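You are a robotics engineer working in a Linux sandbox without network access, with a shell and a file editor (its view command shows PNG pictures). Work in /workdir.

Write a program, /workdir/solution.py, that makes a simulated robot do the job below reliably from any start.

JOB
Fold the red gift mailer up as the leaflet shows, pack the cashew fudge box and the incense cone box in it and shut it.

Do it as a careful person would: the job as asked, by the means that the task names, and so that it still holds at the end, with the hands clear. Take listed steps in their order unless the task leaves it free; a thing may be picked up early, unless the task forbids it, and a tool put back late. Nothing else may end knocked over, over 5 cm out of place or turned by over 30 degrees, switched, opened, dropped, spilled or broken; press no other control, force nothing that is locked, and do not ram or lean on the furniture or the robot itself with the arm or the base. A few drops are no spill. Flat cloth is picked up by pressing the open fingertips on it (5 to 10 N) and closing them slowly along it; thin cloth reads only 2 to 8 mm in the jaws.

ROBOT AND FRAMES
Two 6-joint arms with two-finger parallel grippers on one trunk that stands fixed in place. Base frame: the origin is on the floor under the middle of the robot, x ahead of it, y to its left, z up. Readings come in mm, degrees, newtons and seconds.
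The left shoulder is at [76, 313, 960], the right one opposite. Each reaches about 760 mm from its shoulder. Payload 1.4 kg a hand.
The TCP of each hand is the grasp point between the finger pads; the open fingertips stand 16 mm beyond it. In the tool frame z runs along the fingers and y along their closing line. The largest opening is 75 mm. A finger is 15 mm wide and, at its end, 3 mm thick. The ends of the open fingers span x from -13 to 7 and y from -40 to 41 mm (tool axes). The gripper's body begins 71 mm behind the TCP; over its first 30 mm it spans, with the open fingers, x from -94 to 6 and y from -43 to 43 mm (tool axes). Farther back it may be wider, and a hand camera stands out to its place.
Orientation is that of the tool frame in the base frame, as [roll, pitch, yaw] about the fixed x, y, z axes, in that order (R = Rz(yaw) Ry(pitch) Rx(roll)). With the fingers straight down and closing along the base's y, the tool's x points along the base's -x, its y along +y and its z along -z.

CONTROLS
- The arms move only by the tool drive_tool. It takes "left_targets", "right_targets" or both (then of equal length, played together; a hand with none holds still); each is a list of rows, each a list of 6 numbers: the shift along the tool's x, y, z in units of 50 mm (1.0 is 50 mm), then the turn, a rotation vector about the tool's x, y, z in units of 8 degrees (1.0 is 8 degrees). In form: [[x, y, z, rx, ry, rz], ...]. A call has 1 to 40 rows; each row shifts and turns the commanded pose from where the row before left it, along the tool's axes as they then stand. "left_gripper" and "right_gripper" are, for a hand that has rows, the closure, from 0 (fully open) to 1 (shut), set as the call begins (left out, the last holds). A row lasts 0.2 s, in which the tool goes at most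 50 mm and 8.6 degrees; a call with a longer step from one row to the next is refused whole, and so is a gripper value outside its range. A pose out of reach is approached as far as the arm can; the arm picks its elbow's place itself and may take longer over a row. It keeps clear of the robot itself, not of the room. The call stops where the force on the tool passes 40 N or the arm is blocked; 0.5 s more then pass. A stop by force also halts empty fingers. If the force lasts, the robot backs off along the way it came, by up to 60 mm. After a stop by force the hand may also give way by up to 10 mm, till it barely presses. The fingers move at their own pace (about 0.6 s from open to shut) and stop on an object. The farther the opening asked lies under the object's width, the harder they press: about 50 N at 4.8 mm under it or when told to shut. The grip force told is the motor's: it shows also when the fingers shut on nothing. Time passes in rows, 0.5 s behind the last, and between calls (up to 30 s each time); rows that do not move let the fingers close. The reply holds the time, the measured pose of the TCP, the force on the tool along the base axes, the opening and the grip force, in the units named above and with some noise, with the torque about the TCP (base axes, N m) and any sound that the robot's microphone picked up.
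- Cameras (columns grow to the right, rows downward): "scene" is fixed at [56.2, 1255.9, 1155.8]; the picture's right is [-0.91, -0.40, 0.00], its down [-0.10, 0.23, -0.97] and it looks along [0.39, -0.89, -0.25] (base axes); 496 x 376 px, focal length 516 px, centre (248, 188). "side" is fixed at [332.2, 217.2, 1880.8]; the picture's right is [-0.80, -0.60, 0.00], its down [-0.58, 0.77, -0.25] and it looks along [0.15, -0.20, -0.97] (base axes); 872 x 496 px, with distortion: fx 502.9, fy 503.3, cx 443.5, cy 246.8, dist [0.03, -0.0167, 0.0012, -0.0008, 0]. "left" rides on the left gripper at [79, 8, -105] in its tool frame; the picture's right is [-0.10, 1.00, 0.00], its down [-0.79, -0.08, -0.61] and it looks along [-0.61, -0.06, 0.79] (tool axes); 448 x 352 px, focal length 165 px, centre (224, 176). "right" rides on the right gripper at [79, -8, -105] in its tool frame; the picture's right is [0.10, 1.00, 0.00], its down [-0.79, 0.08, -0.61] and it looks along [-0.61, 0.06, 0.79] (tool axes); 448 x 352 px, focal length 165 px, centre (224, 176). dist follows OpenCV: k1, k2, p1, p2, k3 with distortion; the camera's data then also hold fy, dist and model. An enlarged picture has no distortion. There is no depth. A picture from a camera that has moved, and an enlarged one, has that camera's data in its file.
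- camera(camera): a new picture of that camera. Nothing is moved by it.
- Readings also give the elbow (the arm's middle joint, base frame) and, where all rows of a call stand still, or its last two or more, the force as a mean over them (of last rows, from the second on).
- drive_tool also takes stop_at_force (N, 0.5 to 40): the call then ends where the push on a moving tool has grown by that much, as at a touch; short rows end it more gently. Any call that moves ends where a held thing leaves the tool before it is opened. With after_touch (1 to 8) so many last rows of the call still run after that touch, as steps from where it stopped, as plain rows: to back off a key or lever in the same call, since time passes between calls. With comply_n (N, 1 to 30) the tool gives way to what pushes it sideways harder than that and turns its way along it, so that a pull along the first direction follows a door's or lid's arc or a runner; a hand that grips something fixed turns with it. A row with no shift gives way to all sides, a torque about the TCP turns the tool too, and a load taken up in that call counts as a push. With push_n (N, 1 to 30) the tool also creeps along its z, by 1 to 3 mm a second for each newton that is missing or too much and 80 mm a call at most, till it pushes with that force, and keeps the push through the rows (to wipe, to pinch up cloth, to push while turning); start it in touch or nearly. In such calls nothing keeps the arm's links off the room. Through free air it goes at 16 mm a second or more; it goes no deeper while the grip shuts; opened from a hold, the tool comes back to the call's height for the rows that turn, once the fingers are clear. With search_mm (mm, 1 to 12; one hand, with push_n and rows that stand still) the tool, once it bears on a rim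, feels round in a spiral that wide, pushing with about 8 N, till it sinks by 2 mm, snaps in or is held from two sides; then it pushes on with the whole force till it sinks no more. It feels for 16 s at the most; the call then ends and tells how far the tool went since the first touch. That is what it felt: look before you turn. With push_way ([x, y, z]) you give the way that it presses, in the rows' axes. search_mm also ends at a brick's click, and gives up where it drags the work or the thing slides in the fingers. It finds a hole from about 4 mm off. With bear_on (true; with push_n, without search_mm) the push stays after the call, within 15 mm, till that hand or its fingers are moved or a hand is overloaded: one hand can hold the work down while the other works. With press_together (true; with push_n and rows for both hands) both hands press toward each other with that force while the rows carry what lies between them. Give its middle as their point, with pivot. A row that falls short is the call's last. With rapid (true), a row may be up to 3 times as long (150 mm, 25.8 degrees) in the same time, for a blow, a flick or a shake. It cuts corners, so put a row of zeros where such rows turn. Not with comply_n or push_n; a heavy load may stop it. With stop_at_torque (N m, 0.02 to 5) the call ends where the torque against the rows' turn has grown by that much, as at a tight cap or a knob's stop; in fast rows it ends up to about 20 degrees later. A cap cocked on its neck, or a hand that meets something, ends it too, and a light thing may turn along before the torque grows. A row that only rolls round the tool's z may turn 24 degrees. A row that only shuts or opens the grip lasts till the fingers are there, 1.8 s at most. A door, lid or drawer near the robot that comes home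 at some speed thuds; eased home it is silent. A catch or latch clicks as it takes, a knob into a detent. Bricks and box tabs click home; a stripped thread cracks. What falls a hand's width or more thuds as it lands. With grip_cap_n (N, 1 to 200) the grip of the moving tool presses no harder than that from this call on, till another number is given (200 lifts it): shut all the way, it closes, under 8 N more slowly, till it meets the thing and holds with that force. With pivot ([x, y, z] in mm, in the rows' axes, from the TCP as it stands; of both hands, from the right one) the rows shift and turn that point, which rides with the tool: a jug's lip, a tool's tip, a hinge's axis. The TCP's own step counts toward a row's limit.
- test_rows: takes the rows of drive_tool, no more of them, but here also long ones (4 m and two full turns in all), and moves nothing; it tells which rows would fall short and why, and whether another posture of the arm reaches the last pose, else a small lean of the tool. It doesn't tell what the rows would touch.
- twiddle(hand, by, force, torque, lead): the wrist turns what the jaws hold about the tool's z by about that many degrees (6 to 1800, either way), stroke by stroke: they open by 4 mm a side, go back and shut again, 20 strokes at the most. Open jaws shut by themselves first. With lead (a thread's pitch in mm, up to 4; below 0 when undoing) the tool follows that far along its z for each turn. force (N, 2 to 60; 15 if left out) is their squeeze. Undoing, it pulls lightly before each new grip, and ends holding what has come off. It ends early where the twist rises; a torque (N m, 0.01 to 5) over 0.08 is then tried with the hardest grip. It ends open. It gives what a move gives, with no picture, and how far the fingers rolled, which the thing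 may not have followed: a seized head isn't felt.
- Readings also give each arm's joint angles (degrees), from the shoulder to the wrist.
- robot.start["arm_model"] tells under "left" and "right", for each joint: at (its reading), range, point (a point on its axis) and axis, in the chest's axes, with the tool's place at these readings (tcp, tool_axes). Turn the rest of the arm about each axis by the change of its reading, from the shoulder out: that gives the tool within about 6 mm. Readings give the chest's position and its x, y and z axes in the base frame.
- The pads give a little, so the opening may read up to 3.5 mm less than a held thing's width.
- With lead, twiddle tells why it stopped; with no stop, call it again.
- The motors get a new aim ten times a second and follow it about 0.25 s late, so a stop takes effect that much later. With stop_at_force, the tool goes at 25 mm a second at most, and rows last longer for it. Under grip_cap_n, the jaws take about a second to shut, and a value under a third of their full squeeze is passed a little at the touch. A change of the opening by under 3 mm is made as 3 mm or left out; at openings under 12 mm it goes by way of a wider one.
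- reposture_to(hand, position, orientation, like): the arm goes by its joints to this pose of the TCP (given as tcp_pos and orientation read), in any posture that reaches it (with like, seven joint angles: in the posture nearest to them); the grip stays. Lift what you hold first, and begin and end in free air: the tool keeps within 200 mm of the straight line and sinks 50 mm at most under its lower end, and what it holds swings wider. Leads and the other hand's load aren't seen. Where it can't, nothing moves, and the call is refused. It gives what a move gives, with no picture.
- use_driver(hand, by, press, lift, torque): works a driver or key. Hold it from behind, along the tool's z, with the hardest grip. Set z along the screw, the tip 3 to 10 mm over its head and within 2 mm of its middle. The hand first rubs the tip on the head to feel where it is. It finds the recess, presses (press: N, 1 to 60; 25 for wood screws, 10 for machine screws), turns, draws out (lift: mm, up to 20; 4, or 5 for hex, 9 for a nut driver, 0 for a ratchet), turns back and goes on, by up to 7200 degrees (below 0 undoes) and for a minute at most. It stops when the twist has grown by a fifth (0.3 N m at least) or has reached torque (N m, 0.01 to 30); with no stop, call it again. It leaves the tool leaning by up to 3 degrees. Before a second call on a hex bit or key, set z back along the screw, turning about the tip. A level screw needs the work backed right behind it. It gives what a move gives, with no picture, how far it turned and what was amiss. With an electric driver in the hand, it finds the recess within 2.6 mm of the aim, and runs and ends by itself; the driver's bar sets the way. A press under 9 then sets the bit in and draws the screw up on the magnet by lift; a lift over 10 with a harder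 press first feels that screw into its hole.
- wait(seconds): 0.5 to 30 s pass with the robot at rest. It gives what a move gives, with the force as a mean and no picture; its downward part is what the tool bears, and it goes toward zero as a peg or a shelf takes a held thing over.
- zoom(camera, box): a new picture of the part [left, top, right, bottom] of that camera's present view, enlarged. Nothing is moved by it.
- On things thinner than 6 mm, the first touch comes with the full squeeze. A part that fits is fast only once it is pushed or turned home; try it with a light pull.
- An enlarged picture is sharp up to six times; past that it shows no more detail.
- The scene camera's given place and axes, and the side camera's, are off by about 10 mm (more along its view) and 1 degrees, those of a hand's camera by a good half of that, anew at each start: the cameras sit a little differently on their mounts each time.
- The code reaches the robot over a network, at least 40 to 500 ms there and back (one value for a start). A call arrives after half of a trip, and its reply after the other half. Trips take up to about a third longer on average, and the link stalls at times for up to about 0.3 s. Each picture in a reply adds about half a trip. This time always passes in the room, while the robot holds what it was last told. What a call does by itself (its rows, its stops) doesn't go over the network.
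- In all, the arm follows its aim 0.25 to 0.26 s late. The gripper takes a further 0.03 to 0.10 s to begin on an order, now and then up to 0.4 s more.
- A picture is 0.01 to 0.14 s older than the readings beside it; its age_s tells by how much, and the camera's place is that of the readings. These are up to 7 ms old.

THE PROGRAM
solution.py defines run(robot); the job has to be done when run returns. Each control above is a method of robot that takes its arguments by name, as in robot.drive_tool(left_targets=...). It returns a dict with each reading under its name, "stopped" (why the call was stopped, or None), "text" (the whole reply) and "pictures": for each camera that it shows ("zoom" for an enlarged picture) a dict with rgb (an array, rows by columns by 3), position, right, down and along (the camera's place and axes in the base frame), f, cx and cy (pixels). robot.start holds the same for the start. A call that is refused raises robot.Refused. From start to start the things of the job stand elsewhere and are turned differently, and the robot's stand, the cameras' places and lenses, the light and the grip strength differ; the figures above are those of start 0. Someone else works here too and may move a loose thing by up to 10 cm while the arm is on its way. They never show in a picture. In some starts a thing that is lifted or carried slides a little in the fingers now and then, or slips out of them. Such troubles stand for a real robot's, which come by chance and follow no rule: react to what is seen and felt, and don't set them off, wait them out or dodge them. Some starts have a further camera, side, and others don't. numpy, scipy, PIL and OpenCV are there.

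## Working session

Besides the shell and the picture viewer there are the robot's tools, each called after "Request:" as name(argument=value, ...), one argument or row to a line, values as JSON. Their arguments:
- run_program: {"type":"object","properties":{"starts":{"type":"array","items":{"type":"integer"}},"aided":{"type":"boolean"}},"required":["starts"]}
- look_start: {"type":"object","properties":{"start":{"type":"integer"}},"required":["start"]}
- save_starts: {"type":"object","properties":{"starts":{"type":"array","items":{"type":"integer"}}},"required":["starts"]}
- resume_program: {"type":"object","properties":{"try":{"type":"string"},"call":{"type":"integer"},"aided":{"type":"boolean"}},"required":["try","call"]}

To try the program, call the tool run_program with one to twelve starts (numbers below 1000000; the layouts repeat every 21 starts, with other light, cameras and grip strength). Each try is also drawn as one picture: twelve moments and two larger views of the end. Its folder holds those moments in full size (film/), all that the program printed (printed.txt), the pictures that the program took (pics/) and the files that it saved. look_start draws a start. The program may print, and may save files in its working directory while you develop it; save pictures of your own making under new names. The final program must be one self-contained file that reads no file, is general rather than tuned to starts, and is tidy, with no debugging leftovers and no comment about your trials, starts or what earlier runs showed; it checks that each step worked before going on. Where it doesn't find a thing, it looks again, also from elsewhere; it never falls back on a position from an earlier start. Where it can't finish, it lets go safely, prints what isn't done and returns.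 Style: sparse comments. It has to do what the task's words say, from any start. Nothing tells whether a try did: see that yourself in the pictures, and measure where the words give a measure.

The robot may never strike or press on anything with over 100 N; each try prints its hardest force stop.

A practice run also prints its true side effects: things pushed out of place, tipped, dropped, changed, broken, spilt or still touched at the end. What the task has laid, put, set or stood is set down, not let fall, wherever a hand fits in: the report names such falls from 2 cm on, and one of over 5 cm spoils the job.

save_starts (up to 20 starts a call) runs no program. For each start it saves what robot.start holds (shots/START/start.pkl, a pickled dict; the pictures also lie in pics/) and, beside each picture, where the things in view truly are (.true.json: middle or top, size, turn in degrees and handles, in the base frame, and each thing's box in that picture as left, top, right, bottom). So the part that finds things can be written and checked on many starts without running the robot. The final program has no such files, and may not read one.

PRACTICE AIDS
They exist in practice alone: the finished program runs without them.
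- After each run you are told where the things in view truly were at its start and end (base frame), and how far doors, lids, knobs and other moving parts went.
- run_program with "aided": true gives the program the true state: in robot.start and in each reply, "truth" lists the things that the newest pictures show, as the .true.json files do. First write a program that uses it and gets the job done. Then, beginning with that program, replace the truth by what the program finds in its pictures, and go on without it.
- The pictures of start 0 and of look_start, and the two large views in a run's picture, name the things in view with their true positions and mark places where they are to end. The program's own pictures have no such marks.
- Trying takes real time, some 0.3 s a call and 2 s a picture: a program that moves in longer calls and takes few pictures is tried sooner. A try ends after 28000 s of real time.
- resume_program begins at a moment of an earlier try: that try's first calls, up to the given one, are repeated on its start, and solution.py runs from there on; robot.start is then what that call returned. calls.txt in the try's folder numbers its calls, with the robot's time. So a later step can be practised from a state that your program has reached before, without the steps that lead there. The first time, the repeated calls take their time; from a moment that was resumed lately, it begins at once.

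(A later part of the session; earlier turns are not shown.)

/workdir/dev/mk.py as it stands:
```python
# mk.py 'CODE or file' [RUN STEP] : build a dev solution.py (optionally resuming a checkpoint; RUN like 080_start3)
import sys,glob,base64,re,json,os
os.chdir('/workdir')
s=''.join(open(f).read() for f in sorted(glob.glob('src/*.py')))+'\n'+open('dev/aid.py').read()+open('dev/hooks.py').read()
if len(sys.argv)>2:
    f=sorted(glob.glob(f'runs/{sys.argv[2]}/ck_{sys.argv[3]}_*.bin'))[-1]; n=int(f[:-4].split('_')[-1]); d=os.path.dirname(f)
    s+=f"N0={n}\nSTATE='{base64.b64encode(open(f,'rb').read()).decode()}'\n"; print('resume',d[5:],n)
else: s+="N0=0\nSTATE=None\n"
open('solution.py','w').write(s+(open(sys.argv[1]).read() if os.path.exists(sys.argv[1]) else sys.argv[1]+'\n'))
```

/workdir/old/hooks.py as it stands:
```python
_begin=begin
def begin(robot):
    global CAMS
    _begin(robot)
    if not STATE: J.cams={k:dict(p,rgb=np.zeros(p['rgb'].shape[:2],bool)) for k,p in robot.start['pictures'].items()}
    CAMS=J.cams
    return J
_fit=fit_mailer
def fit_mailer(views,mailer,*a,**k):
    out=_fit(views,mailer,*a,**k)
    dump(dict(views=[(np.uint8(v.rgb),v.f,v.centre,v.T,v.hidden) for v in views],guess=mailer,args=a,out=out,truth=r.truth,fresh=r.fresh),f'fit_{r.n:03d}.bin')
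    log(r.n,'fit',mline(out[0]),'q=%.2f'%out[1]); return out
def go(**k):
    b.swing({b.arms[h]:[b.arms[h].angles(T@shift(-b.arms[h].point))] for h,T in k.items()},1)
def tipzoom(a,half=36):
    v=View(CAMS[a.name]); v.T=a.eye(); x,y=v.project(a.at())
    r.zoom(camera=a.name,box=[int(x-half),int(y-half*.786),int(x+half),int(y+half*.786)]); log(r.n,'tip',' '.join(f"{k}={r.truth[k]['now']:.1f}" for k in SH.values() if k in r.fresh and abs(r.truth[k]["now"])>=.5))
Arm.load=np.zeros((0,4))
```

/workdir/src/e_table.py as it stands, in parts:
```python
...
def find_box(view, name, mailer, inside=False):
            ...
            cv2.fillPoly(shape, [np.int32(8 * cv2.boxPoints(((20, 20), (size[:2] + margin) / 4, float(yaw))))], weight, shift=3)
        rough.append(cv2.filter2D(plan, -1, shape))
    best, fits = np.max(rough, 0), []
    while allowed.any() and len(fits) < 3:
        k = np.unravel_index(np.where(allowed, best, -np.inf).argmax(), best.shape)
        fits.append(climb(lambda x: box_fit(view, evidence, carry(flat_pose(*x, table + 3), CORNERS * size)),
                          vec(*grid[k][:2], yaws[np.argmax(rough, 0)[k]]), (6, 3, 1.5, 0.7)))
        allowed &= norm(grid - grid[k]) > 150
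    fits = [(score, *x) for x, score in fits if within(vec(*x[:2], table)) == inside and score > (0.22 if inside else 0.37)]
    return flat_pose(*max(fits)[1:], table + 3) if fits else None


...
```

```bash
cd /workdir; cat src/a_core.py src/b_arm.py
```

```text
import contextlib
import copy
import re
from functools import partial

import cv2
import numpy as np
from scipy.ndimage import distance_transform_edt
from scipy.optimize import least_squares
from scipy.sparse.csgraph import dijkstra
from scipy.spatial import cKDTree
from scipy.spatial.transform import Rotation

HANDS = ("left", "right")
EX, EY, EZ = np.eye(3)


class Failed(Exception):
    pass


# ---------------------------------------------------------------- geometry

def vec(*a):
    return np.array(a if len(a) > 1 else a[0], float)


def norm(v):
    return np.linalg.norm(v, axis=-1)


def unit(v):
    v = vec(v)
    return v / np.maximum(norm(v), 1e-9)[..., None]


def sind(a):
    return np.sin(np.radians(a))


def cosd(a):
    return np.cos(np.radians(a))


def atand(y, x):
    return np.degrees(np.arctan2(y, x))


def wrap(a):
    return (a + 180) % 360 - 180


def rot(v):
    return Rotation.from_rotvec(np.radians(v)).as_matrix()


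def rotvec(R):
    return np.degrees(Rotation.from_matrix(R).as_rotvec())


def about(axis, a):
    """Turn by a (degrees, may be an array) about coordinate axis 0, 1 or 2."""
    a = np.asarray(a, float)
    i, j = (axis + 1) % 3, (axis + 2) % 3
    R = np.zeros(a.shape + (3, 3))
    R[..., axis, axis] = 1
    R[..., i, i] = R[..., j, j] = cosd(a)
    R[..., j, i] = sind(a)
    R[..., i, j] = -R[..., j, i]
    return R


def pose(R=np.eye(3), p=(0, 0, 0)):
    p = vec(p)
    T = np.zeros(np.broadcast_shapes(R.shape[:-2], p.shape[:-1]) + (4, 4))
    T[..., :3, :3], T[..., :3, 3], T[..., 3, 3] = R, p, 1
    return T


def shift(*p):
    return pose(p=vec(*p))


def nudge(x):
    return pose(rot(x[3:6]), x[:3])


def flat_pose(x, y, yaw, z=0.0):
    return pose(about(2, yaw), (x, y, z))


def yaw_of(T):
    return atand(T[1, 0], T[0, 0])


def inv(T):
    R = np.swapaxes(T[..., :3, :3], -1, -2)
    return pose(R, -(R @ T[..., :3, 3:])[..., 0])


def carry(T, P):
    return vec(P) @ T[:3, :3].T + T[:3, 3]


def blend(S, T, f):
    R = S[:3, :3] @ rot(f * rotvec(S[:3, :3].T @ T[:3, :3]))
    return pose(R, S[:3, 3] + f * (T[:3, 3] - S[:3, 3]))


def facing(z, x):
    """Tool axes with the fingers along z and their straight edge toward x."""
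    z = unit(z)
    x = unit(vec(x) - z * (z @ vec(x)))
    return np.c_[x, np.cross(z, x), z]



def lean(x, y, edge):
    """Tool axes: fingers down, their ends tilted toward x and y, their straight edge facing a bearing."""
    return rot((y, -x, 0)) @ about(2, edge) @ facing(-EZ, EX)


def apart(S, T):
    """How far the corners of a thing of the mailer's size lie apart between two places."""
    return norm(S[:3, 3] - T[:3, 3]) + 2 * norm(rotvec(S[:3, :3].T @ T[:3, :3]))


def climb(score, x, steps):
    """Pattern search for the highest score."""
    best = score(x)
    for step in steps:
        for _ in range(8):
            tries = x + step * np.r_[np.eye(len(x)), -np.eye(len(x))]
            scores = [score(t) for t in tries]
            if max(scores) <= best:
                break
            x, best = tries[np.argmax(scores)], max(scores)
    return x, best

# -------------------------------------------------------------------- arms

JOINTS = [0, 1, 3, 4, 5, 6]
LOWEST = vec(-140, -60, 24, -85, 6, -114)
HIGHEST = vec(165, 112, 168, 85, 174, 114)
STIFFNESS = vec(1.4, 1.4, 1.4, 0.175, 0.175, 0.175)  # N m per degree
FLANGE = vec([[0, 0, 1], [0, 1, 0], [-1, 0, 0]])
WRIST = vec(-44, 0, -166.3)
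TIP, HEEL = vec(0, 0, 16), vec(6, 0, -68)

# Error model of an arm: base pose, joint zeros, play, sag and camera mount.
ERROR_MEAN = np.r_[np.zeros(12), 0, .1, .05, .15, .12, .2, 0, .02, .02, .35, .35, 0, np.zeros(6)]
ERROR_SPREAD = np.r_[8, 8, 8, 1, 1.2, 1, .7, 1.2, 1.2, 2.5, 2.5, 2.5,
                     .15, .01, .01, .1, .1, .2, .001, .03, .03, .2, .2, .001, 7, 7, 9, .6, .6, .6]


class Arm:
    def __init__(self, name, model, chest):
        self.name = name
        self.side = 1 if name == "left" else -1
        self.root = vec(*model["point"][0][:2], model["point"][1][2]) + chest
        self.error = ERROR_MEAN.copy()
        self.mount = np.eye(4)
        self.q = self.goal = self.sent = None
        self.way = np.zeros(6)
        self.bias = np.zeros(6)
        self.force = np.zeros(3)
        self.point = TIP
        self.opening = self.width = 75.0
        self.load = np.zeros((0, 4))
        self.adrift = True

    def chain(self, q):
        """Tool pose, joint points and joint axes of the ideal arm."""
        q = np.moveaxis(vec(q), -1, 0)
        R1 = about(2, -self.side * q[0])
        R2, R3, R4 = (R1 @ about(1, a) for a in (q[1], q[1] + q[2] - 90, q[1] + q[2] + q[3] - 90))
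        R5 = R4 @ about(2, self.side * (q[4] - 90))
        R = R5 @ about(0, -self.side * q[5]) @ FLANGE
        shoulder = self.root + 20 * R1[..., 0]
        elbow = shoulder + 264 * R2[..., 2]
        cuff = elbow + R3 @ vec(245, 0, 60)
        wrist = cuff + 74 * R4[..., 0]
        points = np.stack([self.root + 0 * elbow, shoulder, elbow, cuff, wrist, wrist], -2)
        axes = np.stack([-self.side * R1[..., 2], R1[..., 1], R1[..., 1], R1[..., 1],
                         self.side * R4[..., 2], -self.side * R5[..., 0]], -2)
        return pose(R, wrist - R @ WRIST), points, axes

    def solve(self, T):
        """Joint angles of the ideal arm; the elbow reads under its limit where T is too far."""
        R = T[..., :3, :3]
        w = T[..., :3, 3] + R @ WRIST - self.root
        turn = atand(w[..., 1], w[..., 0])
        L = about(2, -turn) @ R @ FLANGE.T
        pitch = atand(-L[..., 2, 0], L[..., 0, 0])
        swing = np.degrees(np.arcsin(np.clip(L[..., 1, 0], -1, 1)))
        roll = atand(-L[..., 1, 2], L[..., 1, 1])
        r = np.hypot(w[..., 0], w[..., 1]) - 20 - 74 * cosd(pitch)
        z = w[..., 2] + 74 * sind(pitch)
        fore = np.hypot(245, 60)
        c = (r * r + z * z - 264 ** 2 - fore ** 2) / (2 * 264 * fore)
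        bend = np.degrees(np.arccos(np.clip(c, -1, 1)))
        q2 = atand(r, z) - atand(fore * sind(bend), 264 + fore * cosd(bend))
        q3 = bend + atand(60, 245)
        return np.stack([-self.side * turn, q2, q3 - 100 * np.maximum(c - 1, 0), pitch + 90 - q2 - q3,
                         90 + self.side * swing, -self.side * roll], -1)

    def weight(self, q):
        """Torque of gravity on each joint."""
        T, P, X = self.chain(q)
        P = np.moveaxis(P, -2, 0)
        hand = T[..., :3, 3] + T[..., :3, :3] @ vec(-42, 0, -92)
        links = [(0, P[0]), (1.24, (P[1] + P[2]) / 2), (.85, (P[2] + P[3]) / 2),
                 (.46, (P[3] + 3 * P[4]) / 4), (.35, P[4]), (.55, hand)]
        arms = np.stack([sum(m * (c - P[i]) for m, c in links[i:]) for i in range(6)], -2)
        return 9.81e-3 * (X[..., 1] * arms[..., 0] - X[..., 0] * arms[..., 1])

    def slack(self, q, way, error):
        load = self.weight(q)
        play = np.tanh(load / 0.02)
        play[..., 0] = way
        return error[6:12] + error[12:18] * play + error[18:24] * load

    def footing(self, error):
        return shift(self.root) @ nudge(error[:6]) @ shift(-self.root)

    def model(self, q, way, error):
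        return self.footing(error) @ self.chain(q + self.slack(q, way, error))[0]

    def tool(self, q=None):
        """Where the tool truly is at the motor angles q."""
        return self.model(self.q if q is None else q, 0, self.error)

    def angles(self, T):
        q = self.solve(inv(self.footing(self.error)) @ T)
        return q - self.slack(q - self.error[6:12], 0, self.error)

    def reach(self, poses):
        """Motor angles that put the working point at the poses; at a joint's limit the hand leans a little."""
        def miss(q, T):
            D = inv(T) @ self.tool(q) @ shift(self.point)
            return np.r_[D[:3, 3], 0.3 * rotvec(D[:3, :3])]

        angles = self.angles(vec(poses) @ shift(-self.point))
        for q, T in zip(angles, poses):
            if room_in_joints(q).min() < 1:
                fit = least_squares(miss, np.clip(q, LOWEST + 2, HIGHEST - 2), args=(T,), bounds=(LOWEST + 1, HIGHEST - 1),
                                    ftol=1e-3)
                if norm(fit.fun) > 4.5:
                    raise Failed(f"a place is beyond the {self.name} arm's reach")
                q[:] = fit.x
        return angles

    def eye(self, q=None):
        return self.tool(q) @ self.mount @ nudge(self.error[24:])

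    def at(self, point=None):
        return carry(self.tool(), self.point if point is None else point)

    def lever(self, q, point):
        """Motion of a tool point (m) per radian of each joint."""
        T, P, X = self.chain(q)
        return np.cross(X, carry(T, point) - P) / 1000

    def friction(self, q):
        return vec(.37, .45 + .115 * abs(self.weight(q)[1]), 1, .9, .8, .7)

    def command(self, q, force):
        """Motor aims that hold q against friction while the tool pushes with force."""
        aim = q + self.way * self.friction(q) - vec(0, .25, 0, .1, 0, 0) + self.bias
        aim += self.lever(q, self.point) @ force / STIFFNESS
        return np.clip(aim, LOWEST - 2.5, HIGHEST + 2.5)

    def push(self):
        """Force that the tool exerts, from how far the three big joints trail their aims."""
        lag = (self.sent - self.q - self.way * self.friction(self.q) + vec(0, .25, 0, .1, 0, 0)) * STIFFNESS
        trust = 1 / (STIFFNESS * self.friction(self.q))
        return np.linalg.lstsq(self.lever(self.q, self.point) * trust[:, None], lag * trust, rcond=None)[0]


def room_in_joints(q):
    return np.minimum(q - LOWEST, HIGHEST - q)


class Body:
    """Moves both arms along true poses, making up for their friction and softness."""

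    def __init__(self, robot):
        self.robot = robot
        start = robot.start
        self.arms = {h: Arm(h, start["arm_model"][h], np.round(start["chest position"])) for h in HANDS}
        self.left, self.right = self.arms.values()
        self.heard = ""
        self.read(start)
        for h, arm in self.arms.items():
            arm.goal = arm.sent = arm.q
            picture = start["pictures"][h]
            arm.mount = inv(arm.chain(arm.q)[0]) @ pose(facing(picture["along"], picture["right"]), picture["position"])

    def other(self, arm):
        return self.right if arm is self.left else self.left

    def read(self, reply):
        for h, arm in self.arms.items():
            R = Rotation.from_euler("xyz", reply[h + "_orientation"], degrees=True).as_matrix()
            arm.q = arm.solve(pose(R, reply[h + "_tcp_pos"]))
            arm.width = reply[h + "_gripper_width"]
        self.reply = reply
        self.heard += reply["text"]

    def reposture(self, arm, q):
        T = arm.chain(q)[0]
        angles = Rotation.from_matrix(T[:3, :3]).as_euler("xyz", degrees=True)
        self.read(self.robot.reposture_to(hand=arm.name, position=T[:3, 3].tolist(), orientation=angles.tolist(),
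                                          like=np.insert(q, 2, 0).tolist()))
        arm.sent, arm.adrift = q, False

    def anchor(self, arm):
        """Make the measured pose the commanded one, which is unknown after a stop or a shortfall."""
        with contextlib.suppress(self.robot.Refused):
            self.reposture(arm, arm.q)

    def rows(self, arm, plan, fade):
        rows = []
        for q, arm.force in plan:
            arm.way = np.clip(arm.way + (q - arm.goal) / 0.12, -1, 1)
            arm.bias *= np.exp(-np.abs(q - arm.goal) / fade)
            aim = arm.command(q, arm.force)
            for parts in range(1, 40):
                T = arm.chain(np.linspace(arm.sent, aim, parts + 1))[0]
                D = inv(T[:-1]) @ T[1:]
                steps = np.c_[D[:, :3, 3] / 50, rotvec(D[:, :3, :3]) / 8]
                if norm(steps.reshape(-1, 3)).max() < 0.99:
                    break
            rows += steps.tolist()
            arm.goal, arm.sent = q, aim
        return rows

    def drive(self, arm, plan=(), rest=0, fade=3, **options):
        """plan: motor angles and force for each row; rest: rows that stand still after them."""
        stops = list(plan) + [plan[-1] if plan else (arm.goal, arm.force)] * max(rest, not plan)
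        rows, other = self.rows(arm, stops, fade), self.other(arm)
        for i in range(0, len(rows), 40):
            self.read(self.robot.drive_tool(**options, **{
                arm.name + "_targets": rows[i:i + 40], arm.name + "_gripper": float(np.clip(1 - arm.opening / 75, 0, 1))}))
            short = vec(re.findall(r"short by ([\d.]+) mm and ([\d.]+) deg", self.reply["text"])).reshape(-1, 2)
            reason = self.reply["stopped"] or "falls short" * bool((short > (4.5, 12)).any())
            if reason:
                for each in (arm, other):
                    each.sent, each.adrift = each.q, True
                if "left the tool" in reason and not len(arm.load):
                    if norm(other.force):
                        self.drive(other)
                    return self.drive(arm, plan[np.argmin([norm(q - arm.q) for q, _ in plan] + [np.inf]):], rest, fade, **options)
                for each in (arm, other):
                    self.anchor(each)
                    each.goal, each.way, each.force = each.q, np.zeros(6), np.zeros(3)
                raise Failed("an arm " + reason)
            arm.adrift |= short.size > 0
        if short.size and norm(arm.force) < 4:
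            self.anchor(arm)

    def track(self, arm, way, step=12.0, turn=6.0):
        """Rows through poses of the arm's working point; each is T or (T, force)."""
        S, F = arm.tool(arm.goal) @ shift(arm.point), arm.force
        poses, forces = [], []
        for item in way:
            T, G = item if isinstance(item, tuple) else (item, np.zeros(3))
            n = int(np.ceil(max(norm(T[:3, 3] - S[:3, 3]) / step, norm(rotvec(S[:3, :3].T @ T[:3, :3])) / turn,
                                norm(G - F) / 2.5, 1)))
            for f in np.arange(1, n + 1) / n:
                poses.append(blend(S, T, f))
                forces.append(F + f * (G - F))
            S, F = T, G
        return list(zip(arm.reach(poses), forces))

    def move(self, arm, *way, step=12.0, turn=6.0, rest=0):
        self.drive(arm, self.track(arm, way, step, turn), rest)

    def follow(self, arm, *way, most=3.0, step=8.0):
        """Move from stop to stop, adding up to the force most for what the arm has trailed."""
        for stop in way:
            self.drive(arm, self.track(arm, [stop], step), fade=25)
            limit = most * norm(arm.lever(arm.q, arm.point)) / STIFFNESS + 0.3
            arm.bias = np.clip(arm.bias + 0.6 * (arm.goal - arm.q), -limit, limit)

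    def swing(self, arm, *stops):
        """Move by the joints through the stops, slowing down toward the last."""
        stops = vec([arm.goal, *stops])
        way = np.r_[0, np.abs(np.diff(stops, axis=0)).max(1).cumsum()]
        left = np.r_[0, 0.6, 2, 4.3, 7.4, np.arange(11.4, way[-1], 5)]
        rows = np.transpose([np.interp(way[-1] - left[left <= way[-1]][::-1], way, q) for q in stops.T])
        self.drive(arm, [(q, np.zeros(3)) for q in rows])

    def settle(self, arm, within=1.2, tries=4):
        for _ in range(tries):
            if norm(arm.at() - carry(arm.tool(arm.goal), arm.point)) < within:
                return
            miss = arm.goal - arm.q
            off = np.abs(miss) * norm(arm.lever(arm.q, arm.point)) * 17.5 > within / 2
            back = off & (miss * arm.way < 0.9 * np.abs(miss))
            arm.bias = np.where(back, 0, arm.bias + 0.8 * np.clip(miss, -1, 1) * off)
            arm.way = np.where(off, np.sign(miss), arm.way)
            self.drive(arm)

    def grip(self, arm, opening, rest=3, **options):
        arm.opening = opening
        self.drive(arm, rest=rest, **options)
```

```bash
cd /workdir; sed -i 's/(0.22 if inside else 0.37)/(0.32 if inside else 0.37)/' src/e_table.py; nproc; (time PERT=1 python3 dev/dry.py 0 1 5 10 13 15) 2>&1 | tail -40
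```

```text
2
0 11 lock the right wall [405. 201.] card=(-10,rf3,wingR,press_top)
0 13 lock the left wall [405. 201.] card=(-11,lj5,tuck,press_top)
1 13 lock the left wall [408. 204.] card=(-10,lf3,wingL,press_top)
5 11 lock the right wall [396. 204.] card=(-10,rf3,wingR,press_top)
5 13 lock the left wall [396. 204.] card=(-15,lj5,tuck,press_top)
10 13 lock the left wall [397. 201.] card=(-10,lf3,wingL,press_top)
13 11 lock the right wall [402. 200.] card=(-10,rf3,wingR,press_top)
13 13 lock the left wall [402. 200.] card=(-11,lj5,tuck,press_top)
15 13 lock the left wall [406. 192.] card=(-15,lj5,tuck,press_top)

real	2m49.072s
user	2m43.153s
sys	0m5.355s
```

```bash
cd /workdir; cp -r src old/src_093; python3 dev/mk.py 'TRIES=4'; cat dev/hooks.py dev/aid.py | head -90
```

```text
# dev hooks: TRUTH (use truth in look), STOP (last step index+1), SNAP (extra scene zooms after each drive in these steps)
TRUTH=False; STOP=99; SNAP=(); TRIES=4
def sh(a,tag=''):
    M=J.mailer.place
    log(r.n,tag,a.name[0],J.where(a,a.goal)[:3,3].round(),J.where(a)[:3,3].round(),'F',M[:3,:3].T@a.push(),'w',a.width)
def mline(m): return f"{m.place[:2,3]} {yaw_of(m.place):.1f} "+' '.join(f'{k}={v:.0f}' for k,v in m.folds.items() if abs(v)>=1.5)
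def jpg(v): return cv2.imencode('.jpg',np.uint8(v.rgb),[cv2.IMWRITE_JPEG_QUALITY,97,cv2.IMWRITE_JPEG_SAMPLING_FACTOR,cv2.IMWRITE_JPEG_SAMPLING_FACTOR_444])[1]
_fit=fit_mailer; _look=Bench.look; _read=Bench.read; _find=find_box; _drive=Body.drive
def true_state(m):
    if 'red gift mailer' not in r.seen: return None
    return Mailer(shift(*J.off,J.table.z-740)@r.mailer(),m.folds|{k:r.truth[k]['now'] for k in CREASES if k in r.seen})
def fit_mailer(views,mailer,*a,**k):
    t=J.step and true_state(mailer) or None; t0=time.process_time()
    dump(dict(views=[(jpg(v),v.f,v.centre,v.T,v.hidden) for v in views],guess=mailer,args=a,true=t,seen=r.seen,step=J.step,force=[norm(x.force) for x in(L,R)],q=[L.q,R.q],width=[L.width,R.width],tilt=r.truth.get('red gift mailer')),f'fit_{r.n:04d}.bin')
    m,q=_fit(views,mailer,*a,**k)
    bad=[f'{k}:{m.folds[k]:.0f}/{t.folds[k]:.0f}' for k in CREASES if k in r.seen and abs(t.folds[k]-m.folds[k])>(4 if k in 'FB' else 8)] if t else []
    if t and apart(m.place,t.place)>8: bad.append('off%.0f'%apart(m.place,t.place))
    if t and r.truth['red gift mailer']['tilt']>1: bad.append('tilt%d'%r.truth['red gift mailer']['tilt'])
    log(r.n,' look %.0f,%.0f,%.0f'%(*m.place[:2,3],yaw_of(m.place)),'d%.0f q%.0f'%(apart(mailer.place,m.place),100*q),*[f'{k}={(t or m).folds[k]:.0f}' for k in CREASES if k in a[0] or a[0] and k in 'FB' and 5<J.step<14],*['VIS']*bool(bad),*bad)
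    return m,q
def look(s,*a):
    r.seen=set(); return _look(s,*a)
Bench.look=look
def read(s,flap):
    out=_read(s,flap); F=flap.axes.T@s.mailer.place[:3,:3].T@flap.arm.push(); log(r.n,'  read %.0f/%.1f'%out,(F@about(0,out[0]))[1:]); return out
Bench.read=read
def find_box(v,name,m,**k):
    t=r.truth.get(name); dump(dict(views=[(jpg(v),v.f,v.centre,v.T,v.hidden)],name=name,true=t,mailer=m),f'box_{r.n:04d}_{name[0]}.bin'); out=_find(v,name,m,**k)
    if out is None or not t: log(r.n,' box',name[0],None); return out
    Tt=flat_pose(*(t['centre'][:2]+vec(J.off)),t['yaw'],740); D=inv(Tt)@out; U=inv(m.place)@Tt
    log(r.n,' box',name[0],'err %.0f,%.0f,%.0f'%(*D[:2,3],(yaw_of(D)+90)%180-90),*(['in %.0f,%.0f,%.0f z%d t%d'%(*U[:2,3],(yaw_of(U)+90)%180-90,t['centre'][2]-740,t['tilt'])] if norm(U[:2,3])<120 else [])); return out
def drive(s,A,*a,**k):
    _drive(s,A,*a,**k)
    if 1:
        if J.mailer is not None and J.step:
            print(r.n,J.step,sys._getframe(2).f_back.f_code.co_name,A.name[0],J.where(A,A.goal)[:3,3].round(),J.where(A)[:3,3].round(),(J.mailer.place[:3,:3].T@A.force).round(1),(J.mailer.place[:3,:3].T@A.push()).round(),A.width,s.reply[A.name+'_gripper_force'],file=_TRACE,flush=True)
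            if J.step in SNAP: r.zoom(camera=A.name,box=[74,100,374,336]); print('    ',r.line(),file=_TRACE,flush=True)
Body.drive=drive
import sys,builtins
def print(*a,**k):
    if 'file' not in k: log(r.n,'  FAILED',*a)
    builtins.print(*a,**k)
_bo=Bench.back_off
def back_off(s): log(r.n,'  BACKOFF'); _bo(s)
Bench.back_off=back_off
_TRACE=open('trace.txt','w')
def begin(robot):
    global r,J,b,L,R
    r=Spy(robot,N0); J=undump(base64.b64decode(STATE),r) if STATE else Job(r); b=J.body; L,R=b.left,b.right
    if STATE: b.read(robot.start); J.laid=J.laid if isinstance(J.laid,dict) else {FIRST:J.laid}
    else: J.step=0; J.off=(0,0)
def run(robot):
    begin(robot); steps=list(J.steps()); globals()['ATTEMPTS']=TRIES
    while J.step<min(STOP,len(steps)):
        title,step,*details=steps[J.step]; log('==',J.step,title,'call',r.n,f'{time.time()-r.t0:.0f}s','clock',b.reply.get('clock'))
        if not J.carry_out(title,step,*details): log('GAVE UP',J.step); break
        if not J.step:
            if 'red gift mailer' in r.truth: J.off=J.mailer.place[:2,3]-r.mailer()[:2,3]
            log(mline(J.mailer),'z',J.table.z,'off',J.off,'edge',J.table.edge,[c.name for c in J.cameras])
        J.step+=1; dump(J,f'ck_{J.step}_{r.n}.bin')
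    if STOP>50: J.back_off()
    log('END',J.step,r.n,f'{time.time()-r.t0:.0f}s')
import pickle, time
np.set_printoptions(precision=1, suppress=True, linewidth=220)
SH={'front wall':'F','back wall':'B','lid':'lid','tuck flap':'tuck','left lid wing':'wingL','right lid wing':'wingR','left front ear':'earFL','right front ear':'earFR','left back ear':'earBL','right back ear':'earBR','left outer wall':'outerL','right outer wall':'outerR','left wall top':'topL','right wall top':'topR','left inner wall':'innerL','right inner wall':'innerR'}
class Spy:
    def __init__(s,robot,n=0): s.r=robot; s.start=robot.start; s.Refused=robot.Refused; s.n=n; s.truth={}; s.fresh=set(); s.seen=set(); s.note(robot.start); s.t0=time.time()
    def note(s,r):
        s.fresh=set()
        for t in r.get('truth') or []:
            k=SH.get(t['name'][16:],t['name']); s.truth[k]=t; s.fresh.add(k); s.seen.add(k)
    def __getattr__(s,name):
        def f(**k):
            r=getattr(s.r,name)(**k); s.n+=1; s.note(r)
            if name in('drive_tool','reposture_to','wait'):
                odd=[l for l in r['text'].split('\n') if not l.startswith(('clock','left_','right_','chest','stops so far','left joints','right joints'))]
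                if odd: log('  !!',s.n,odd)
            return r
        return f
    def mailer(s):
        t=s.truth['red gift mailer']; return flat_pose(*t['centre'][:2],t['yaw'],740)
    def line(s,keys=None):
        if 'red gift mailer' not in s.truth: return ''
        t=s.truth['red gift mailer']
        return f"M{[int(x) for x in t['centre']]} {t['yaw']:.0f} t{t['tilt']} "+' '.join(f"{k}={s.truth[k]['now']:.0f}"+('' if k in s.fresh else '?') for k in SH.values() if k in s.truth and (k in keys if keys else abs(s.truth[k]['now'])>=1))
_LOG=open('log.txt','w')
def log(*a): print(*a,file=_LOG,flush=True)
def zoom_at(robot,c,name,P,half):
    d=vec(P)-c['position']; z=d@c['along']
    x=c['cx']+c['f']*(d@c['right'])/z; y=c['cy']+c['f']*(d@c['down'])/z; H,W=c['rgb'].shape[:2]
```

Request:
run_program(
  starts=[325,433,435,420,425,421,422,423,426,436,438,440],
  aided=true,
)

```text
start 325: the program ran to its end; ended at 1095 s after 634 calls; force stops 0; side effects: none; picture: runs/093_start325/film.png
truly, at the start (base frame, mm): red gift mailer middle [501.0, 197.0, 741.0], turned -133.0 degrees; cashew fudge box middle [454.0, -196.0, 753.0], turned 78.0 degrees; red gift mailer inside top [504.0, 194.0, 743.0], turned -133.0 degrees; incense cone box middle [362.0, -180.0, 752.0], turned 83.0 degrees; gold gift tray middle [410.0, -188.0, 746.0], turned 80.0 degrees; red gift mailer front wall middle [434.0, 260.0, 741.0], turned to 0.0 degrees (shut 90.0, open 0.0); red gift mailer left front ear middle [522.0, 352.0, 741.0], turned to -0.0 degrees (shut 90.0, open 0.0); red gift mailer right front ear middle [347.0, 167.0, 741.0], turned to -0.0 degrees (shut 90.0, open 0.0)
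truly, at the end (base frame, mm): red gift mailer middle [433.0, 194.0, 741.0], turned -9.0 degrees; cashew fudge box middle [444.0, 224.0, 752.0], turned 172.0 degrees; red gift mailer inside top [433.0, 198.0, 743.0], turned -9.0 degrees; incense cone box middle [443.0, 165.0, 751.0], turned 172.0 degrees; red gift mailer left wall top middle [334.0, 210.0, 805.0], turned to 89.7 degrees (shut 90.0, open 0.0); red gift mailer left back ear middle [339.0, 243.0, 771.0], turned to 89.6 degrees (shut 90.0, open 0.0); red gift mailer left lid wing middle [344.0, 209.0, 779.0], turned to 95.5 degrees (shut 90.0, open 0.0); red gift mailer left outer wall middle [331.0, 211.0, 773.0], turned to 89.6 degrees (shut 90.0, open 0.0); red gift mailer left inner wall middle [338.0, 210.0, 774.0], turned to 89.6 degrees (shut 90.0, open 0.0); red gift mailer left front ear middle [329.0, 176.0, 772.0], turned to 89.5 degrees (shut 90.0, open 0.0); red gift mailer lid middle [433.0, 195.0, 802.0], turned to 91.0 degrees (shut 90.0, open 0.0); red gift mailer back wall middle [442.0, 255.0, 773.0], turned to 91.2 degrees (shut 90.0, open 0.0); gold gift tray middle [410.0, -188.0, 746.0], turned 80.0 degrees; red gift mailer tuck flap middle [424.0, 136.0, 772.0], turned to 88.6 degrees (shut 90.0, open 0.0); red gift mailer front wall middle [423.0, 133.0, 773.0], turned to 89.2 degrees (shut 90.0, open 0.0); red gift mailer right wall top middle [532.0, 179.0, 805.0], turned to 90.0 degrees (shut 90.0, open 0.0)
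truly, parts that move: red gift mailer front wall turns from 90 (shut) to 0 (open) degrees: 0 at the start, 0 to 149.9 on the way, 89.2 at the end; red gift mailer left front ear turns from 90 (shut) to 0 (open) degrees: -0 at the start, -30.1 to 169.7 on the way, 89.5 at the end; red gift mailer right front ear turns from 90 (shut) to 0 (open) degrees: -0 at the start, -30.1 to 163.9 on the way, 89.5 at the end; red gift mailer right outer wall turns from 90 (shut) to 0 (open) degrees: 0 at the start, 0 to 90.4 on the way, 89.6 at the end; red gift mailer right wall top turns from 90 (shut) to 0 (open) degrees: 0 at the start, -0.1 to 98.2 on the way, 90 at the end; red gift mailer right inner wall turns from 90 (shut) to 0 (open) degrees: 0 at the start, 0 to 110.6 on the way, 89.4 at the end; red gift mailer right back ear turns from 90 (shut) to 0 (open) degrees: 0 at the start, -69 to 150.4 on the way, 89.5 at the end; red gift mailer right lid wing turns from 90 (shut) to 0 (open) degrees: 0 at the start, 0 to 172 on the way, 95.6 at the end

start 433: the program ran to its end; ended at 1169 s after 631 calls; force stops 1, the hardest at 40 N; side effects: none; picture: runs/093_start433/film.png
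truly, at the start (base frame, mm): red gift mailer middle [362.0, 336.0, 741.0], turned -56.0 degrees; cashew fudge box middle [458.0, -154.0, 753.0], turned 61.0 degrees; red gift mailer inside top [366.0, 338.0, 743.0], turned -56.0 degrees; incense cone box middle [376.0, -112.0, 752.0], turned 66.0 degrees; red gift mailer front wall middle [285.0, 285.0, 741.0], turned to 0.0 degrees (shut 90.0, open 0.0); red gift mailer right front ear middle [357.0, 179.0, 741.0], turned to -0.0 degrees (shut 90.0, open 0.0); red gift mailer right outer wall middle [438.0, 224.0, 741.0], turned to 0.0 degrees (shut 90.0, open 0.0); red gift mailer right wall top middle [457.0, 195.0, 741.0], turned to 0.0 degrees (shut 90.0, open 0.0); red gift mailer left front ear middle [215.0, 391.0, 741.0], turned to -0.0 degrees (shut 90.0, open 0.0); gold gift tray middle [418.0, -134.0, 746.0], turned 63.0 degrees; red gift mailer back wall middle [440.0, 388.0, 741.0], turned to -0.0 degrees (shut 90.0, open 0.0); red gift mailer right inner wall middle [476.0, 167.0, 741.0], turned to 0.0 degrees (shut 90.0, open 0.0); red gift mailer left outer wall middle [287.0, 448.0, 741.0], turned to 0.0 degrees (shut 90.0, open 0.0); red gift mailer right back ear middle [510.0, 281.0, 741.0], turned to 0.0 degrees (shut 90.0, open 0.0); red gift mailer left wall top middle [268.0, 477.0, 741.0], turned to 0.0 degrees (shut 90.0, open 0.0); red gift mailer left back ear middle [368.0, 493.0, 741.0], turned to 0.0 degrees (shut 90.0, open 0.0)
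truly, at the end (base frame, mm): red gift mailer middle [441.0, 200.0, 741.0], turned -9.0 degrees; cashew fudge box middle [454.0, 232.0, 752.0], turned 171.0 degrees; red gift mailer inside top [442.0, 204.0, 743.0], turned -9.0 degrees; incense cone box middle [450.0, 173.0, 751.0], turned 173.0 degrees; red gift mailer left wall top middle [342.0, 216.0, 805.0], turned to 88.8 degrees (shut 90.0, open 0.0); red gift mailer left back ear middle [347.0, 249.0, 771.0], turned to 89.6 degrees (shut 90.0, open 0.0); red gift mailer left lid wing middle [352.0, 215.0, 779.0], turned to 93.9 degrees (shut 90.0, open 0.0); red gift mailer left outer wall middle [339.0, 217.0, 773.0], turned to 89.6 degrees (shut 90.0, open 0.0); red gift mailer left inner wall middle [346.0, 216.0, 774.0], turned to 90.6 degrees (shut 90.0, open 0.0); red gift mailer left front ear middle [337.0, 182.0, 772.0], turned to 89.5 degrees (shut 90.0, open 0.0); red gift mailer lid middle [441.0, 201.0, 802.0], turned to 91.0 degrees (shut 90.0, open 0.0); red gift mailer back wall middle [451.0, 260.0, 773.0], turned to 91.2 degrees (shut 90.0, open 0.0); red gift mailer tuck flap middle [431.0, 142.0, 772.0], turned to 88.6 degrees (shut 90.0, open 0.0); red gift mailer front wall middle [431.0, 139.0, 773.0], turned to 89.2 degrees (shut 90.0, open 0.0); gold gift tray middle [422.0, -134.0, 746.0], turned 63.0 degrees; red gift mailer right wall top middle [540.0, 184.0, 804.0], turned to 90.6 degrees (shut 90.0, open 0.0)
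truly, parts that move: red gift mailer front wall turns from 90 (shut) to 0 (open) degrees: 0 at the start, 0 to 151.3 on the way, 89.2 at the end; red gift mailer right front ear turns from 90 (shut) to 0 (open) degrees: -0 at the start, -39.8 to 163.5 on the way, 89.5 at the end; red gift mailer right outer wall turns from 90 (shut) to 0 (open) degrees: 0 at the start, 0 to 90.4 on the way, 89.6 at the end; red gift mailer right wall top turns from 90 (shut) to 0 (open) degrees: 0 at the start, 0 to 97.9 on the way, 90.6 at the end; red gift mailer left front ear turns from 90 (shut) to 0 (open) degrees: -0 at the start, -39.8 to 166.7 on the way, 89.5 at the end; red gift mailer back wall turns from 90 (shut) to 0 (open) degrees: -0 at the start, -0 to 161.4 on the way, 91.2 at the end; red gift mailer right inner wall turns from 90 (shut) to 0 (open) degrees: 0 at the start, 0 to 110.3 on the way, 88.7 at the end; red gift mailer left outer wall turns from 90 (shut) to 0 (open) degrees: 0 at the start, 0 to 90.4 on the way, 89.6 at the end
pack the cashew fudge box: the box is not in the jaws

start 435: the program ran to its end; ended at 1133 s after 644 calls; force stops 0; side effects: none; picture: runs/093_start435/film.png
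truly, at the start (base frame, mm): red gift mailer middle [409.0, 59.0, 741.0], turned -99.0 degrees; cashew fudge box middle [378.0, -343.0, 753.0], turned -124.0 degrees; red gift mailer inside top [413.0, 58.0, 743.0], turned -99.0 degrees; incense cone box middle [456.0, -393.0, 752.0], turned -119.0 degrees; red gift mailer left inner wall middle [439.0, 261.0, 741.0], turned to 0.0 degrees (shut 90.0, open 0.0); red gift mailer left front ear middle [337.0, 199.0, 741.0], turned to -0.0 degrees (shut 90.0, open 0.0); red gift mailer left wall top middle [434.0, 227.0, 741.0], turned to 0.0 degrees (shut 90.0, open 0.0); red gift mailer left outer wall middle [429.0, 192.0, 741.0], turned to 0.0 degrees (shut 90.0, open 0.0); gold gift tray middle [416.0, -367.0, 746.0], turned -122.0 degrees; red gift mailer left back ear middle [519.0, 171.0, 741.0], turned to 0.0 degrees (shut 90.0, open 0.0); red gift mailer front wall middle [317.0, 73.0, 741.0], turned to 0.0 degrees (shut 90.0, open 0.0)
truly, at the end (base frame, mm): red gift mailer middle [435.0, 203.0, 741.0], turned -9.0 degrees; cashew fudge box middle [450.0, 233.0, 752.0], turned -8.0 degrees; red gift mailer inside top [436.0, 207.0, 743.0], turned -9.0 degrees; incense cone box middle [441.0, 174.0, 751.0], turned -7.0 degrees; red gift mailer left wall top middle [336.0, 219.0, 805.0], turned to 89.9 degrees (shut 90.0, open 0.0); red gift mailer left back ear middle [342.0, 252.0, 771.0], turned to 89.6 degrees (shut 90.0, open 0.0); red gift mailer left lid wing middle [346.0, 218.0, 779.0], turned to 94.6 degrees (shut 90.0, open 0.0); red gift mailer left outer wall middle [333.0, 220.0, 773.0], turned to 89.6 degrees (shut 90.0, open 0.0); red gift mailer left inner wall middle [340.0,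 218.0, 774.0], turned to 89.5 degrees (shut 90.0, open 0.0); red gift mailer left front ear middle [331.0, 185.0, 772.0], turned to 89.5 degrees (shut 90.0, open 0.0); red gift mailer lid middle [435.0, 204.0, 802.0], turned to 91.0 degrees (shut 90.0, open 0.0); red gift mailer back wall middle [445.0, 263.0, 773.0], turned to 91.2 degrees (shut 90.0, open 0.0); gold gift tray middle [416.0, -367.0, 746.0], turned -122.0 degrees; red gift mailer tuck flap middle [426.0, 145.0, 772.0], turned to 88.6 degrees (shut 90.0, open 0.0); red gift mailer front wall middle [426.0, 142.0, 773.0], turned to 89.2 degrees (shut 90.0, open 0.0); red gift mailer right wall top middle [534.0, 188.0, 804.0], turned to 91.0 degrees (shut 90.0, open 0.0)
truly, parts that move: red gift mailer left inner wall turns from 90 (shut) to 0 (open) degrees: 0 at the start, 0 to 107.6 on the way, 89.5 at the end; red gift mailer left front ear turns from 90 (shut) to 0 (open) degrees: -0 at the start, -31.8 to 164.4 on the way, 89.5 at the end; red gift mailer left wall top turns from 90 (shut) to 0 (open) degrees: 0 at the start, 0 to 99.1 on the way, 89.9 at the end; red gift mailer left outer wall turns from 90 (shut) to 0 (open) degrees: 0 at the start, 0 to 90.4 on the way, 89.6 at the end; red gift mailer left back ear turns from 90 (shut) to 0 (open) degrees: 0 at the start, -70.8 to 158.1 on the way, 89.6 at the end; red gift mailer front wall turns from 90 (shut) to 0 (open) degrees: 0 at the start, 0 to 150.2 on the way, 89.2 at the end; red gift mailer right inner wall turns from 90 (shut) to 0 (open) degrees: 0 at the start, 0 to 109.9 on the way, 88.3 at the end; red gift mailer right wall top turns from 90 (shut) to 0 (open) degrees: 0 at the start, 0 to 98.2 on the way, 91 at the end

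start 420: the program ran to its end; ended at 1138 s after 644 calls; force stops 0; side effects: none; picture: runs/093_start420/film.png
truly, at the start (base frame, mm): red gift mailer middle [498.0, 226.0, 741.0], turned -86.0 degrees; cashew fudge box middle [460.0, -269.0, 753.0], turned -88.0 degrees; red gift mailer inside top [502.0, 226.0, 743.0], turned -86.0 degrees; incense cone box middle [553.0, -263.0, 752.0], turned -83.0 degrees; red gift mailer left front ear middle [398.0, 348.0, 741.0], turned to -0.0 degrees (shut 90.0, open 0.0); red gift mailer left inner wall middle [485.0, 430.0, 741.0], turned to 0.0 degrees (shut 90.0, open 0.0); red gift mailer left wall top middle [487.0, 396.0, 741.0], turned to 0.0 degrees (shut 90.0, open 0.0); red gift mailer left outer wall middle [489.0, 361.0, 741.0], turned to 0.0 degrees (shut 90.0, open 0.0); red gift mailer front wall middle [405.0, 220.0, 741.0], turned to 0.0 degrees (shut 90.0, open 0.0); gold gift tray middle [505.0, -266.0, 746.0], turned -86.0 degrees; red gift mailer left back ear middle [581.0, 359.0, 741.0], turned to 0.0 degrees (shut 90.0, open 0.0)
truly, at the end (base frame, mm): red gift mailer middle [431.0, 199.0, 741.0], turned -10.0 degrees; cashew fudge box middle [446.0, 230.0, 752.0], turned 170.0 degrees; red gift mailer inside top [432.0, 203.0, 743.0], turned -10.0 degrees; incense cone box middle [434.0, 170.0, 751.0], turned 172.0 degrees; red gift mailer left wall top middle [333.0, 217.0, 805.0], turned to 90.1 degrees (shut 90.0, open 0.0); red gift mailer left back ear middle [339.0, 250.0, 771.0], turned to 89.6 degrees (shut 90.0, open 0.0); red gift mailer left lid wing middle [342.0, 215.0, 779.0], turned to 93.6 degrees (shut 90.0, open 0.0); red gift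 mailer left outer wall middle [329.0, 217.0, 773.0], turned to 89.6 degrees (shut 90.0, open 0.0); red gift mailer left inner wall middle [336.0, 216.0, 773.0], turned to 89.2 degrees (shut 90.0, open 0.0); red gift mailer left front ear middle [327.0, 183.0, 772.0], turned to 89.5 degrees (shut 90.0, open 0.0); red gift mailer lid middle [431.0, 199.0, 802.0], turned to 91.0 degrees (shut 90.0, open 0.0); red gift mailer back wall middle [442.0, 259.0, 773.0], turned to 91.2 degrees (shut 90.0, open 0.0); red gift mailer tuck flap middle [421.0, 141.0, 772.0], turned to 88.6 degrees (shut 90.0, open 0.0); red gift mailer front wall middle [420.0, 138.0, 773.0], turned to 89.2 degrees (shut 90.0, open 0.0); red gift mailer right wall top middle [530.0, 181.0, 804.0], turned to 90.6 degrees (shut 90.0, open 0.0); red gift mailer right lid wing middle [520.0, 183.0, 779.0], turned to 94.0 degrees (shut 90.0, open 0.0)
truly, parts that move: red gift mailer left front ear turns from 90 (shut) to 0 (open) degrees: -0 at the start, -42.8 to 169.8 on the way, 89.5 at the end; red gift mailer left inner wall turns from 90 (shut) to 0 (open) degrees: 0 at the start, 0 to 108.8 on the way, 89.2 at the end; red gift mailer left wall top turns from 90 (shut) to 0 (open) degrees: 0 at the start, 0 to 99.8 on the way, 90.1 at the end; red gift mailer left outer wall turns from 90 (shut) to 0 (open) degrees: 0 at the start, 0 to 90.4 on the way, 89.6 at the end; red gift mailer front wall turns from 90 (shut) to 0 (open) degrees: 0 at the start, 0 to 152.4 on the way, 89.2 at the end; red gift mailer left back ear turns from 90 (shut) to 0 (open) degrees: 0 at the start, -68.6 to 160.8 on the way, 89.6 at the end; red gift mailer right front ear turns from 90 (shut) to 0 (open) degrees: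 -0 at the start, -42.8 to 163.6 on the way, 89.5 at the end; red gift mailer right outer wall turns from 90 (shut) to 0 (open) degrees: 0 at the start, 0 to 90.4 on the way, 89.6 at the end

start 425: the program ran to its end; ended at 1116 s after 634 calls; force stops 0; side effects: none; picture: runs/093_start425/film.png
truly, at the start (base frame, mm): red gift mailer middle [469.0, 141.0, 741.0], turned -56.0 degrees; cashew fudge box middle [452.0, -223.0, 753.0], turned -21.0 degrees; red gift mailer inside top [473.0, 143.0, 743.0], turned -56.0 degrees; incense cone box middle [483.0, -135.0, 752.0], turned -16.0 degrees; red gift mailer left front ear middle [322.0, 195.0, 741.0], turned to -0.0 degrees (shut 90.0, open 0.0); red gift mailer left outer wall middle [393.0, 253.0, 741.0], turned to 0.0 degrees (shut 90.0, open 0.0); red gift mailer left wall top middle [374.0, 281.0, 741.0], turned to 0.0 degrees (shut 90.0, open 0.0); red gift mailer front wall middle [393.0, 89.0, 741.0], turned to 0.0 degrees (shut 90.0, open 0.0); red gift mailer left inner wall middle [354.0, 310.0, 741.0], turned to 0.0 degrees (shut 90.0, open 0.0); red gift mailer left back ear middle [473.0, 298.0, 741.0], turned to 0.0 degrees (shut 90.0, open 0.0); red gift mailer back wall middle [546.0, 193.0, 741.0], turned to -0.0 degrees (shut 90.0, open 0.0); red gift mailer right front ear middle [465.0, -16.0, 741.0], turned to -0.0 degrees (shut 90.0, open 0.0); red gift mailer right outer wall middle [545.0, 29.0, 741.0], turned to 0.0 degrees (shut 90.0, open 0.0); red gift mailer left lid wing middle [557.0, 341.0, 741.0], turned to 0.0 degrees (shut 90.0, open 0.0); gold gift tray middle [467.0, -180.0, 746.0], turned -19.0 degrees; red gift mailer right wall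 top middle [565.0, 1.0, 741.0], turned to 0.0 degrees (shut 90.0, open 0.0)
truly, at the end (base frame, mm): red gift mailer middle [436.0, 198.0, 741.0], turned -11.0 degrees; cashew fudge box middle [449.0, 226.0, 752.0], turned 169.0 degrees; red gift mailer inside top [437.0, 202.0, 743.0], turned -11.0 degrees; incense cone box middle [448.0, 168.0, 751.0], turned 169.0 degrees; red gift mailer left wall top middle [338.0, 217.0, 805.0], turned to 90.0 degrees (shut 90.0, open 0.0); red gift mailer left back ear middle [345.0, 250.0, 771.0], turned to 89.6 degrees (shut 90.0, open 0.0); red gift mailer left lid wing middle [348.0, 216.0, 779.0], turned to 94.1 degrees (shut 90.0, open 0.0); red gift mailer left outer wall middle [335.0, 218.0, 773.0], turned to 89.6 degrees (shut 90.0, open 0.0); red gift mailer left inner wall middle [342.0, 217.0, 773.0], turned to 89.3 degrees (shut 90.0, open 0.0); red gift mailer left front ear middle [331.0, 184.0, 772.0], turned to 89.5 degrees (shut 90.0, open 0.0); red gift mailer lid middle [436.0, 198.0, 802.0], turned to 91.0 degrees (shut 90.0, open 0.0); red gift mailer back wall middle [448.0, 257.0, 773.0], turned to 91.2 degrees (shut 90.0, open 0.0); red gift mailer tuck flap middle [425.0, 140.0, 772.0], turned to 88.6 degrees (shut 90.0, open 0.0); red gift mailer front wall middle [424.0, 137.0, 773.0], turned to 89.2 degrees (shut 90.0, open 0.0); red gift mailer right wall top middle [534.0, 178.0, 805.0], turned to 90.3 degrees (shut 90.0, open 0.0); gold gift tray middle [467.0, -180.0, 746.0], turned -19.0 degrees
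truly, parts that move: red gift mailer left front ear turns from 90 (shut) to 0 (open) degrees: -0 at the start, -35.9 to 169 on the way, 89.5 at the end; red gift mailer left outer wall turns from 90 (shut) to 0 (open) degrees: 0 at the start, 0 to 90.4 on the way, 89.6 at the end; red gift mailer left wall top turns from 90 (shut) to 0 (open) degrees: 0 at the start, -0.1 to 99.5 on the way, 90 at the end; red gift mailer front wall turns from 90 (shut) to 0 (open) degrees: 0 at the start, 0 to 150.9 on the way, 89.2 at the end; red gift mailer left inner wall turns from 90 (shut) to 0 (open) degrees: 0 at the start, 0 to 108.3 on the way, 89.3 at the end; red gift mailer left back ear turns from 90 (shut) to 0 (open) degrees: 0 at the start, -69.1 to 159.2 on the way, 89.6 at the end; red gift mailer back wall turns from 90 (shut) to 0 (open) degrees: -0 at the start, -0 to 160.1 on the way, 91.2 at the end; red gift mailer right front ear turns from 90 (shut) to 0 (open) degrees: -0 at the start, -35.9 to 163.1 on the way, 89.5 at the end

start 421: the program ran to its end; ended at 1349 s after 630 calls; force stops 0; side effects: none; picture: runs/093_start421/film.png
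truly, at the start (base frame, mm): red gift mailer middle [571.0, 233.0, 741.0], turned 50.0 degrees; cashew fudge box middle [582.0, -180.0, 753.0], turned -15.0 degrees; red gift mailer inside top [568.0, 235.0, 743.0], turned 50.0 degrees; incense cone box middle [602.0, -89.0, 752.0], turned -10.0 degrees; red gift mailer tuck flap middle [361.0, 406.0, 741.0], turned to -0.0 degrees (shut 90.0, open 0.0); red gift mailer lid middle [429.0, 350.0, 741.0], turned to 0.0 degrees (shut 90.0, open 0.0); red gift mailer left lid wing middle [355.0, 262.0, 741.0], turned to 0.0 degrees (shut 90.0, open 0.0); red gift mailer right lid wing middle [502.0, 440.0, 741.0], turned to 0.0 degrees (shut 90.0, open 0.0); red gift mailer back wall middle [499.0, 292.0, 741.0], turned to -0.0 degrees (shut 90.0, open 0.0); red gift mailer left back ear middle [419.0, 193.0, 741.0], turned to 0.0 degrees (shut 90.0, open 0.0); red gift mailer right back ear middle [582.0, 390.0, 741.0], turned to 0.0 degrees (shut 90.0, open 0.0)
truly, at the end (base frame, mm): red gift mailer middle [447.0, 199.0, 741.0], turned -12.0 degrees; cashew fudge box middle [458.0, 230.0, 752.0], turned 169.0 degrees; red gift mailer inside top [448.0, 203.0, 743.0], turned -12.0 degrees; incense cone box middle [453.0, 172.0, 751.0], turned 169.0 degrees; red gift mailer left wall top middle [349.0, 220.0, 805.0], turned to 89.9 degrees (shut 90.0, open 0.0); red gift mailer left back ear middle [356.0, 253.0, 771.0], turned to 89.6 degrees (shut 90.0, open 0.0); red gift mailer left outer wall middle [346.0, 221.0, 773.0], turned to 89.6 degrees (shut 90.0, open 0.0); red gift mailer left lid wing middle [360.0, 218.0, 779.0], turned to 97.3 degrees (shut 90.0, open 0.0); red gift mailer left inner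 wall middle [353.0, 219.0, 774.0], turned to 89.4 degrees (shut 90.0, open 0.0); red gift mailer left front ear middle [342.0, 186.0, 772.0], turned to 89.5 degrees (shut 90.0, open 0.0); red gift mailer lid middle [447.0, 199.0, 802.0], turned to 91.0 degrees (shut 90.0, open 0.0); red gift mailer back wall middle [460.0, 259.0, 773.0], turned to 91.2 degrees (shut 90.0, open 0.0); red gift mailer tuck flap middle [435.0, 142.0, 772.0], turned to 88.6 degrees (shut 90.0, open 0.0); red gift mailer front wall middle [434.0, 139.0, 773.0], turned to 89.2 degrees (shut 90.0, open 0.0); red gift mailer right wall top middle [545.0, 178.0, 804.0], turned to 90.5 degrees (shut 90.0, open 0.0); red gift mailer right lid wing middle [536.0, 180.0, 779.0], turned to 93.3 degrees (shut 90.0, open 0.0)
truly, parts that move: red gift mailer tuck flap turns from 90 (shut) to 0 (open) degrees: -0 at the start, -1.4 to 115.6 on the way, 88.6 at the end; red gift mailer lid turns from 90 (shut) to 0 (open) degrees: 0 at the start, -6.2 to 91 on the way, 91 at the end; red gift mailer left lid wing turns from 90 (shut) to 0 (open) degrees: 0 at the start, -0.4 to 172 on the way, 97.3 at the end; red gift mailer right lid wing turns from 90 (shut) to 0 (open) degrees: 0 at the start, 0 to 169.8 on the way, 93.3 at the end; red gift mailer back wall turns from 90 (shut) to 0 (open) degrees: -0 at the start, -0 to 160.5 on the way, 91.2 at the end; red gift mailer left back ear turns from 90 (shut) to 0 (open) degrees: 0 at the start, -66.2 to 159.2 on the way, 89.6 at the end; red gift mailer right back ear turns from 90 (shut) to 0 (open) degrees: 0 at the start, -66.2 to 155.8 on the way, 89.6 at the end; red gift mailer left outer wall turns from 90 (shut) to 0 (open) degrees: 0 at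 the start, -0.4 to 90.4 on the way, 89.6 at the end

start 422: the program ran to its end; ended at 1162 s after 601 calls; force stops 0; side effects: none; picture: runs/093_start422/film.png
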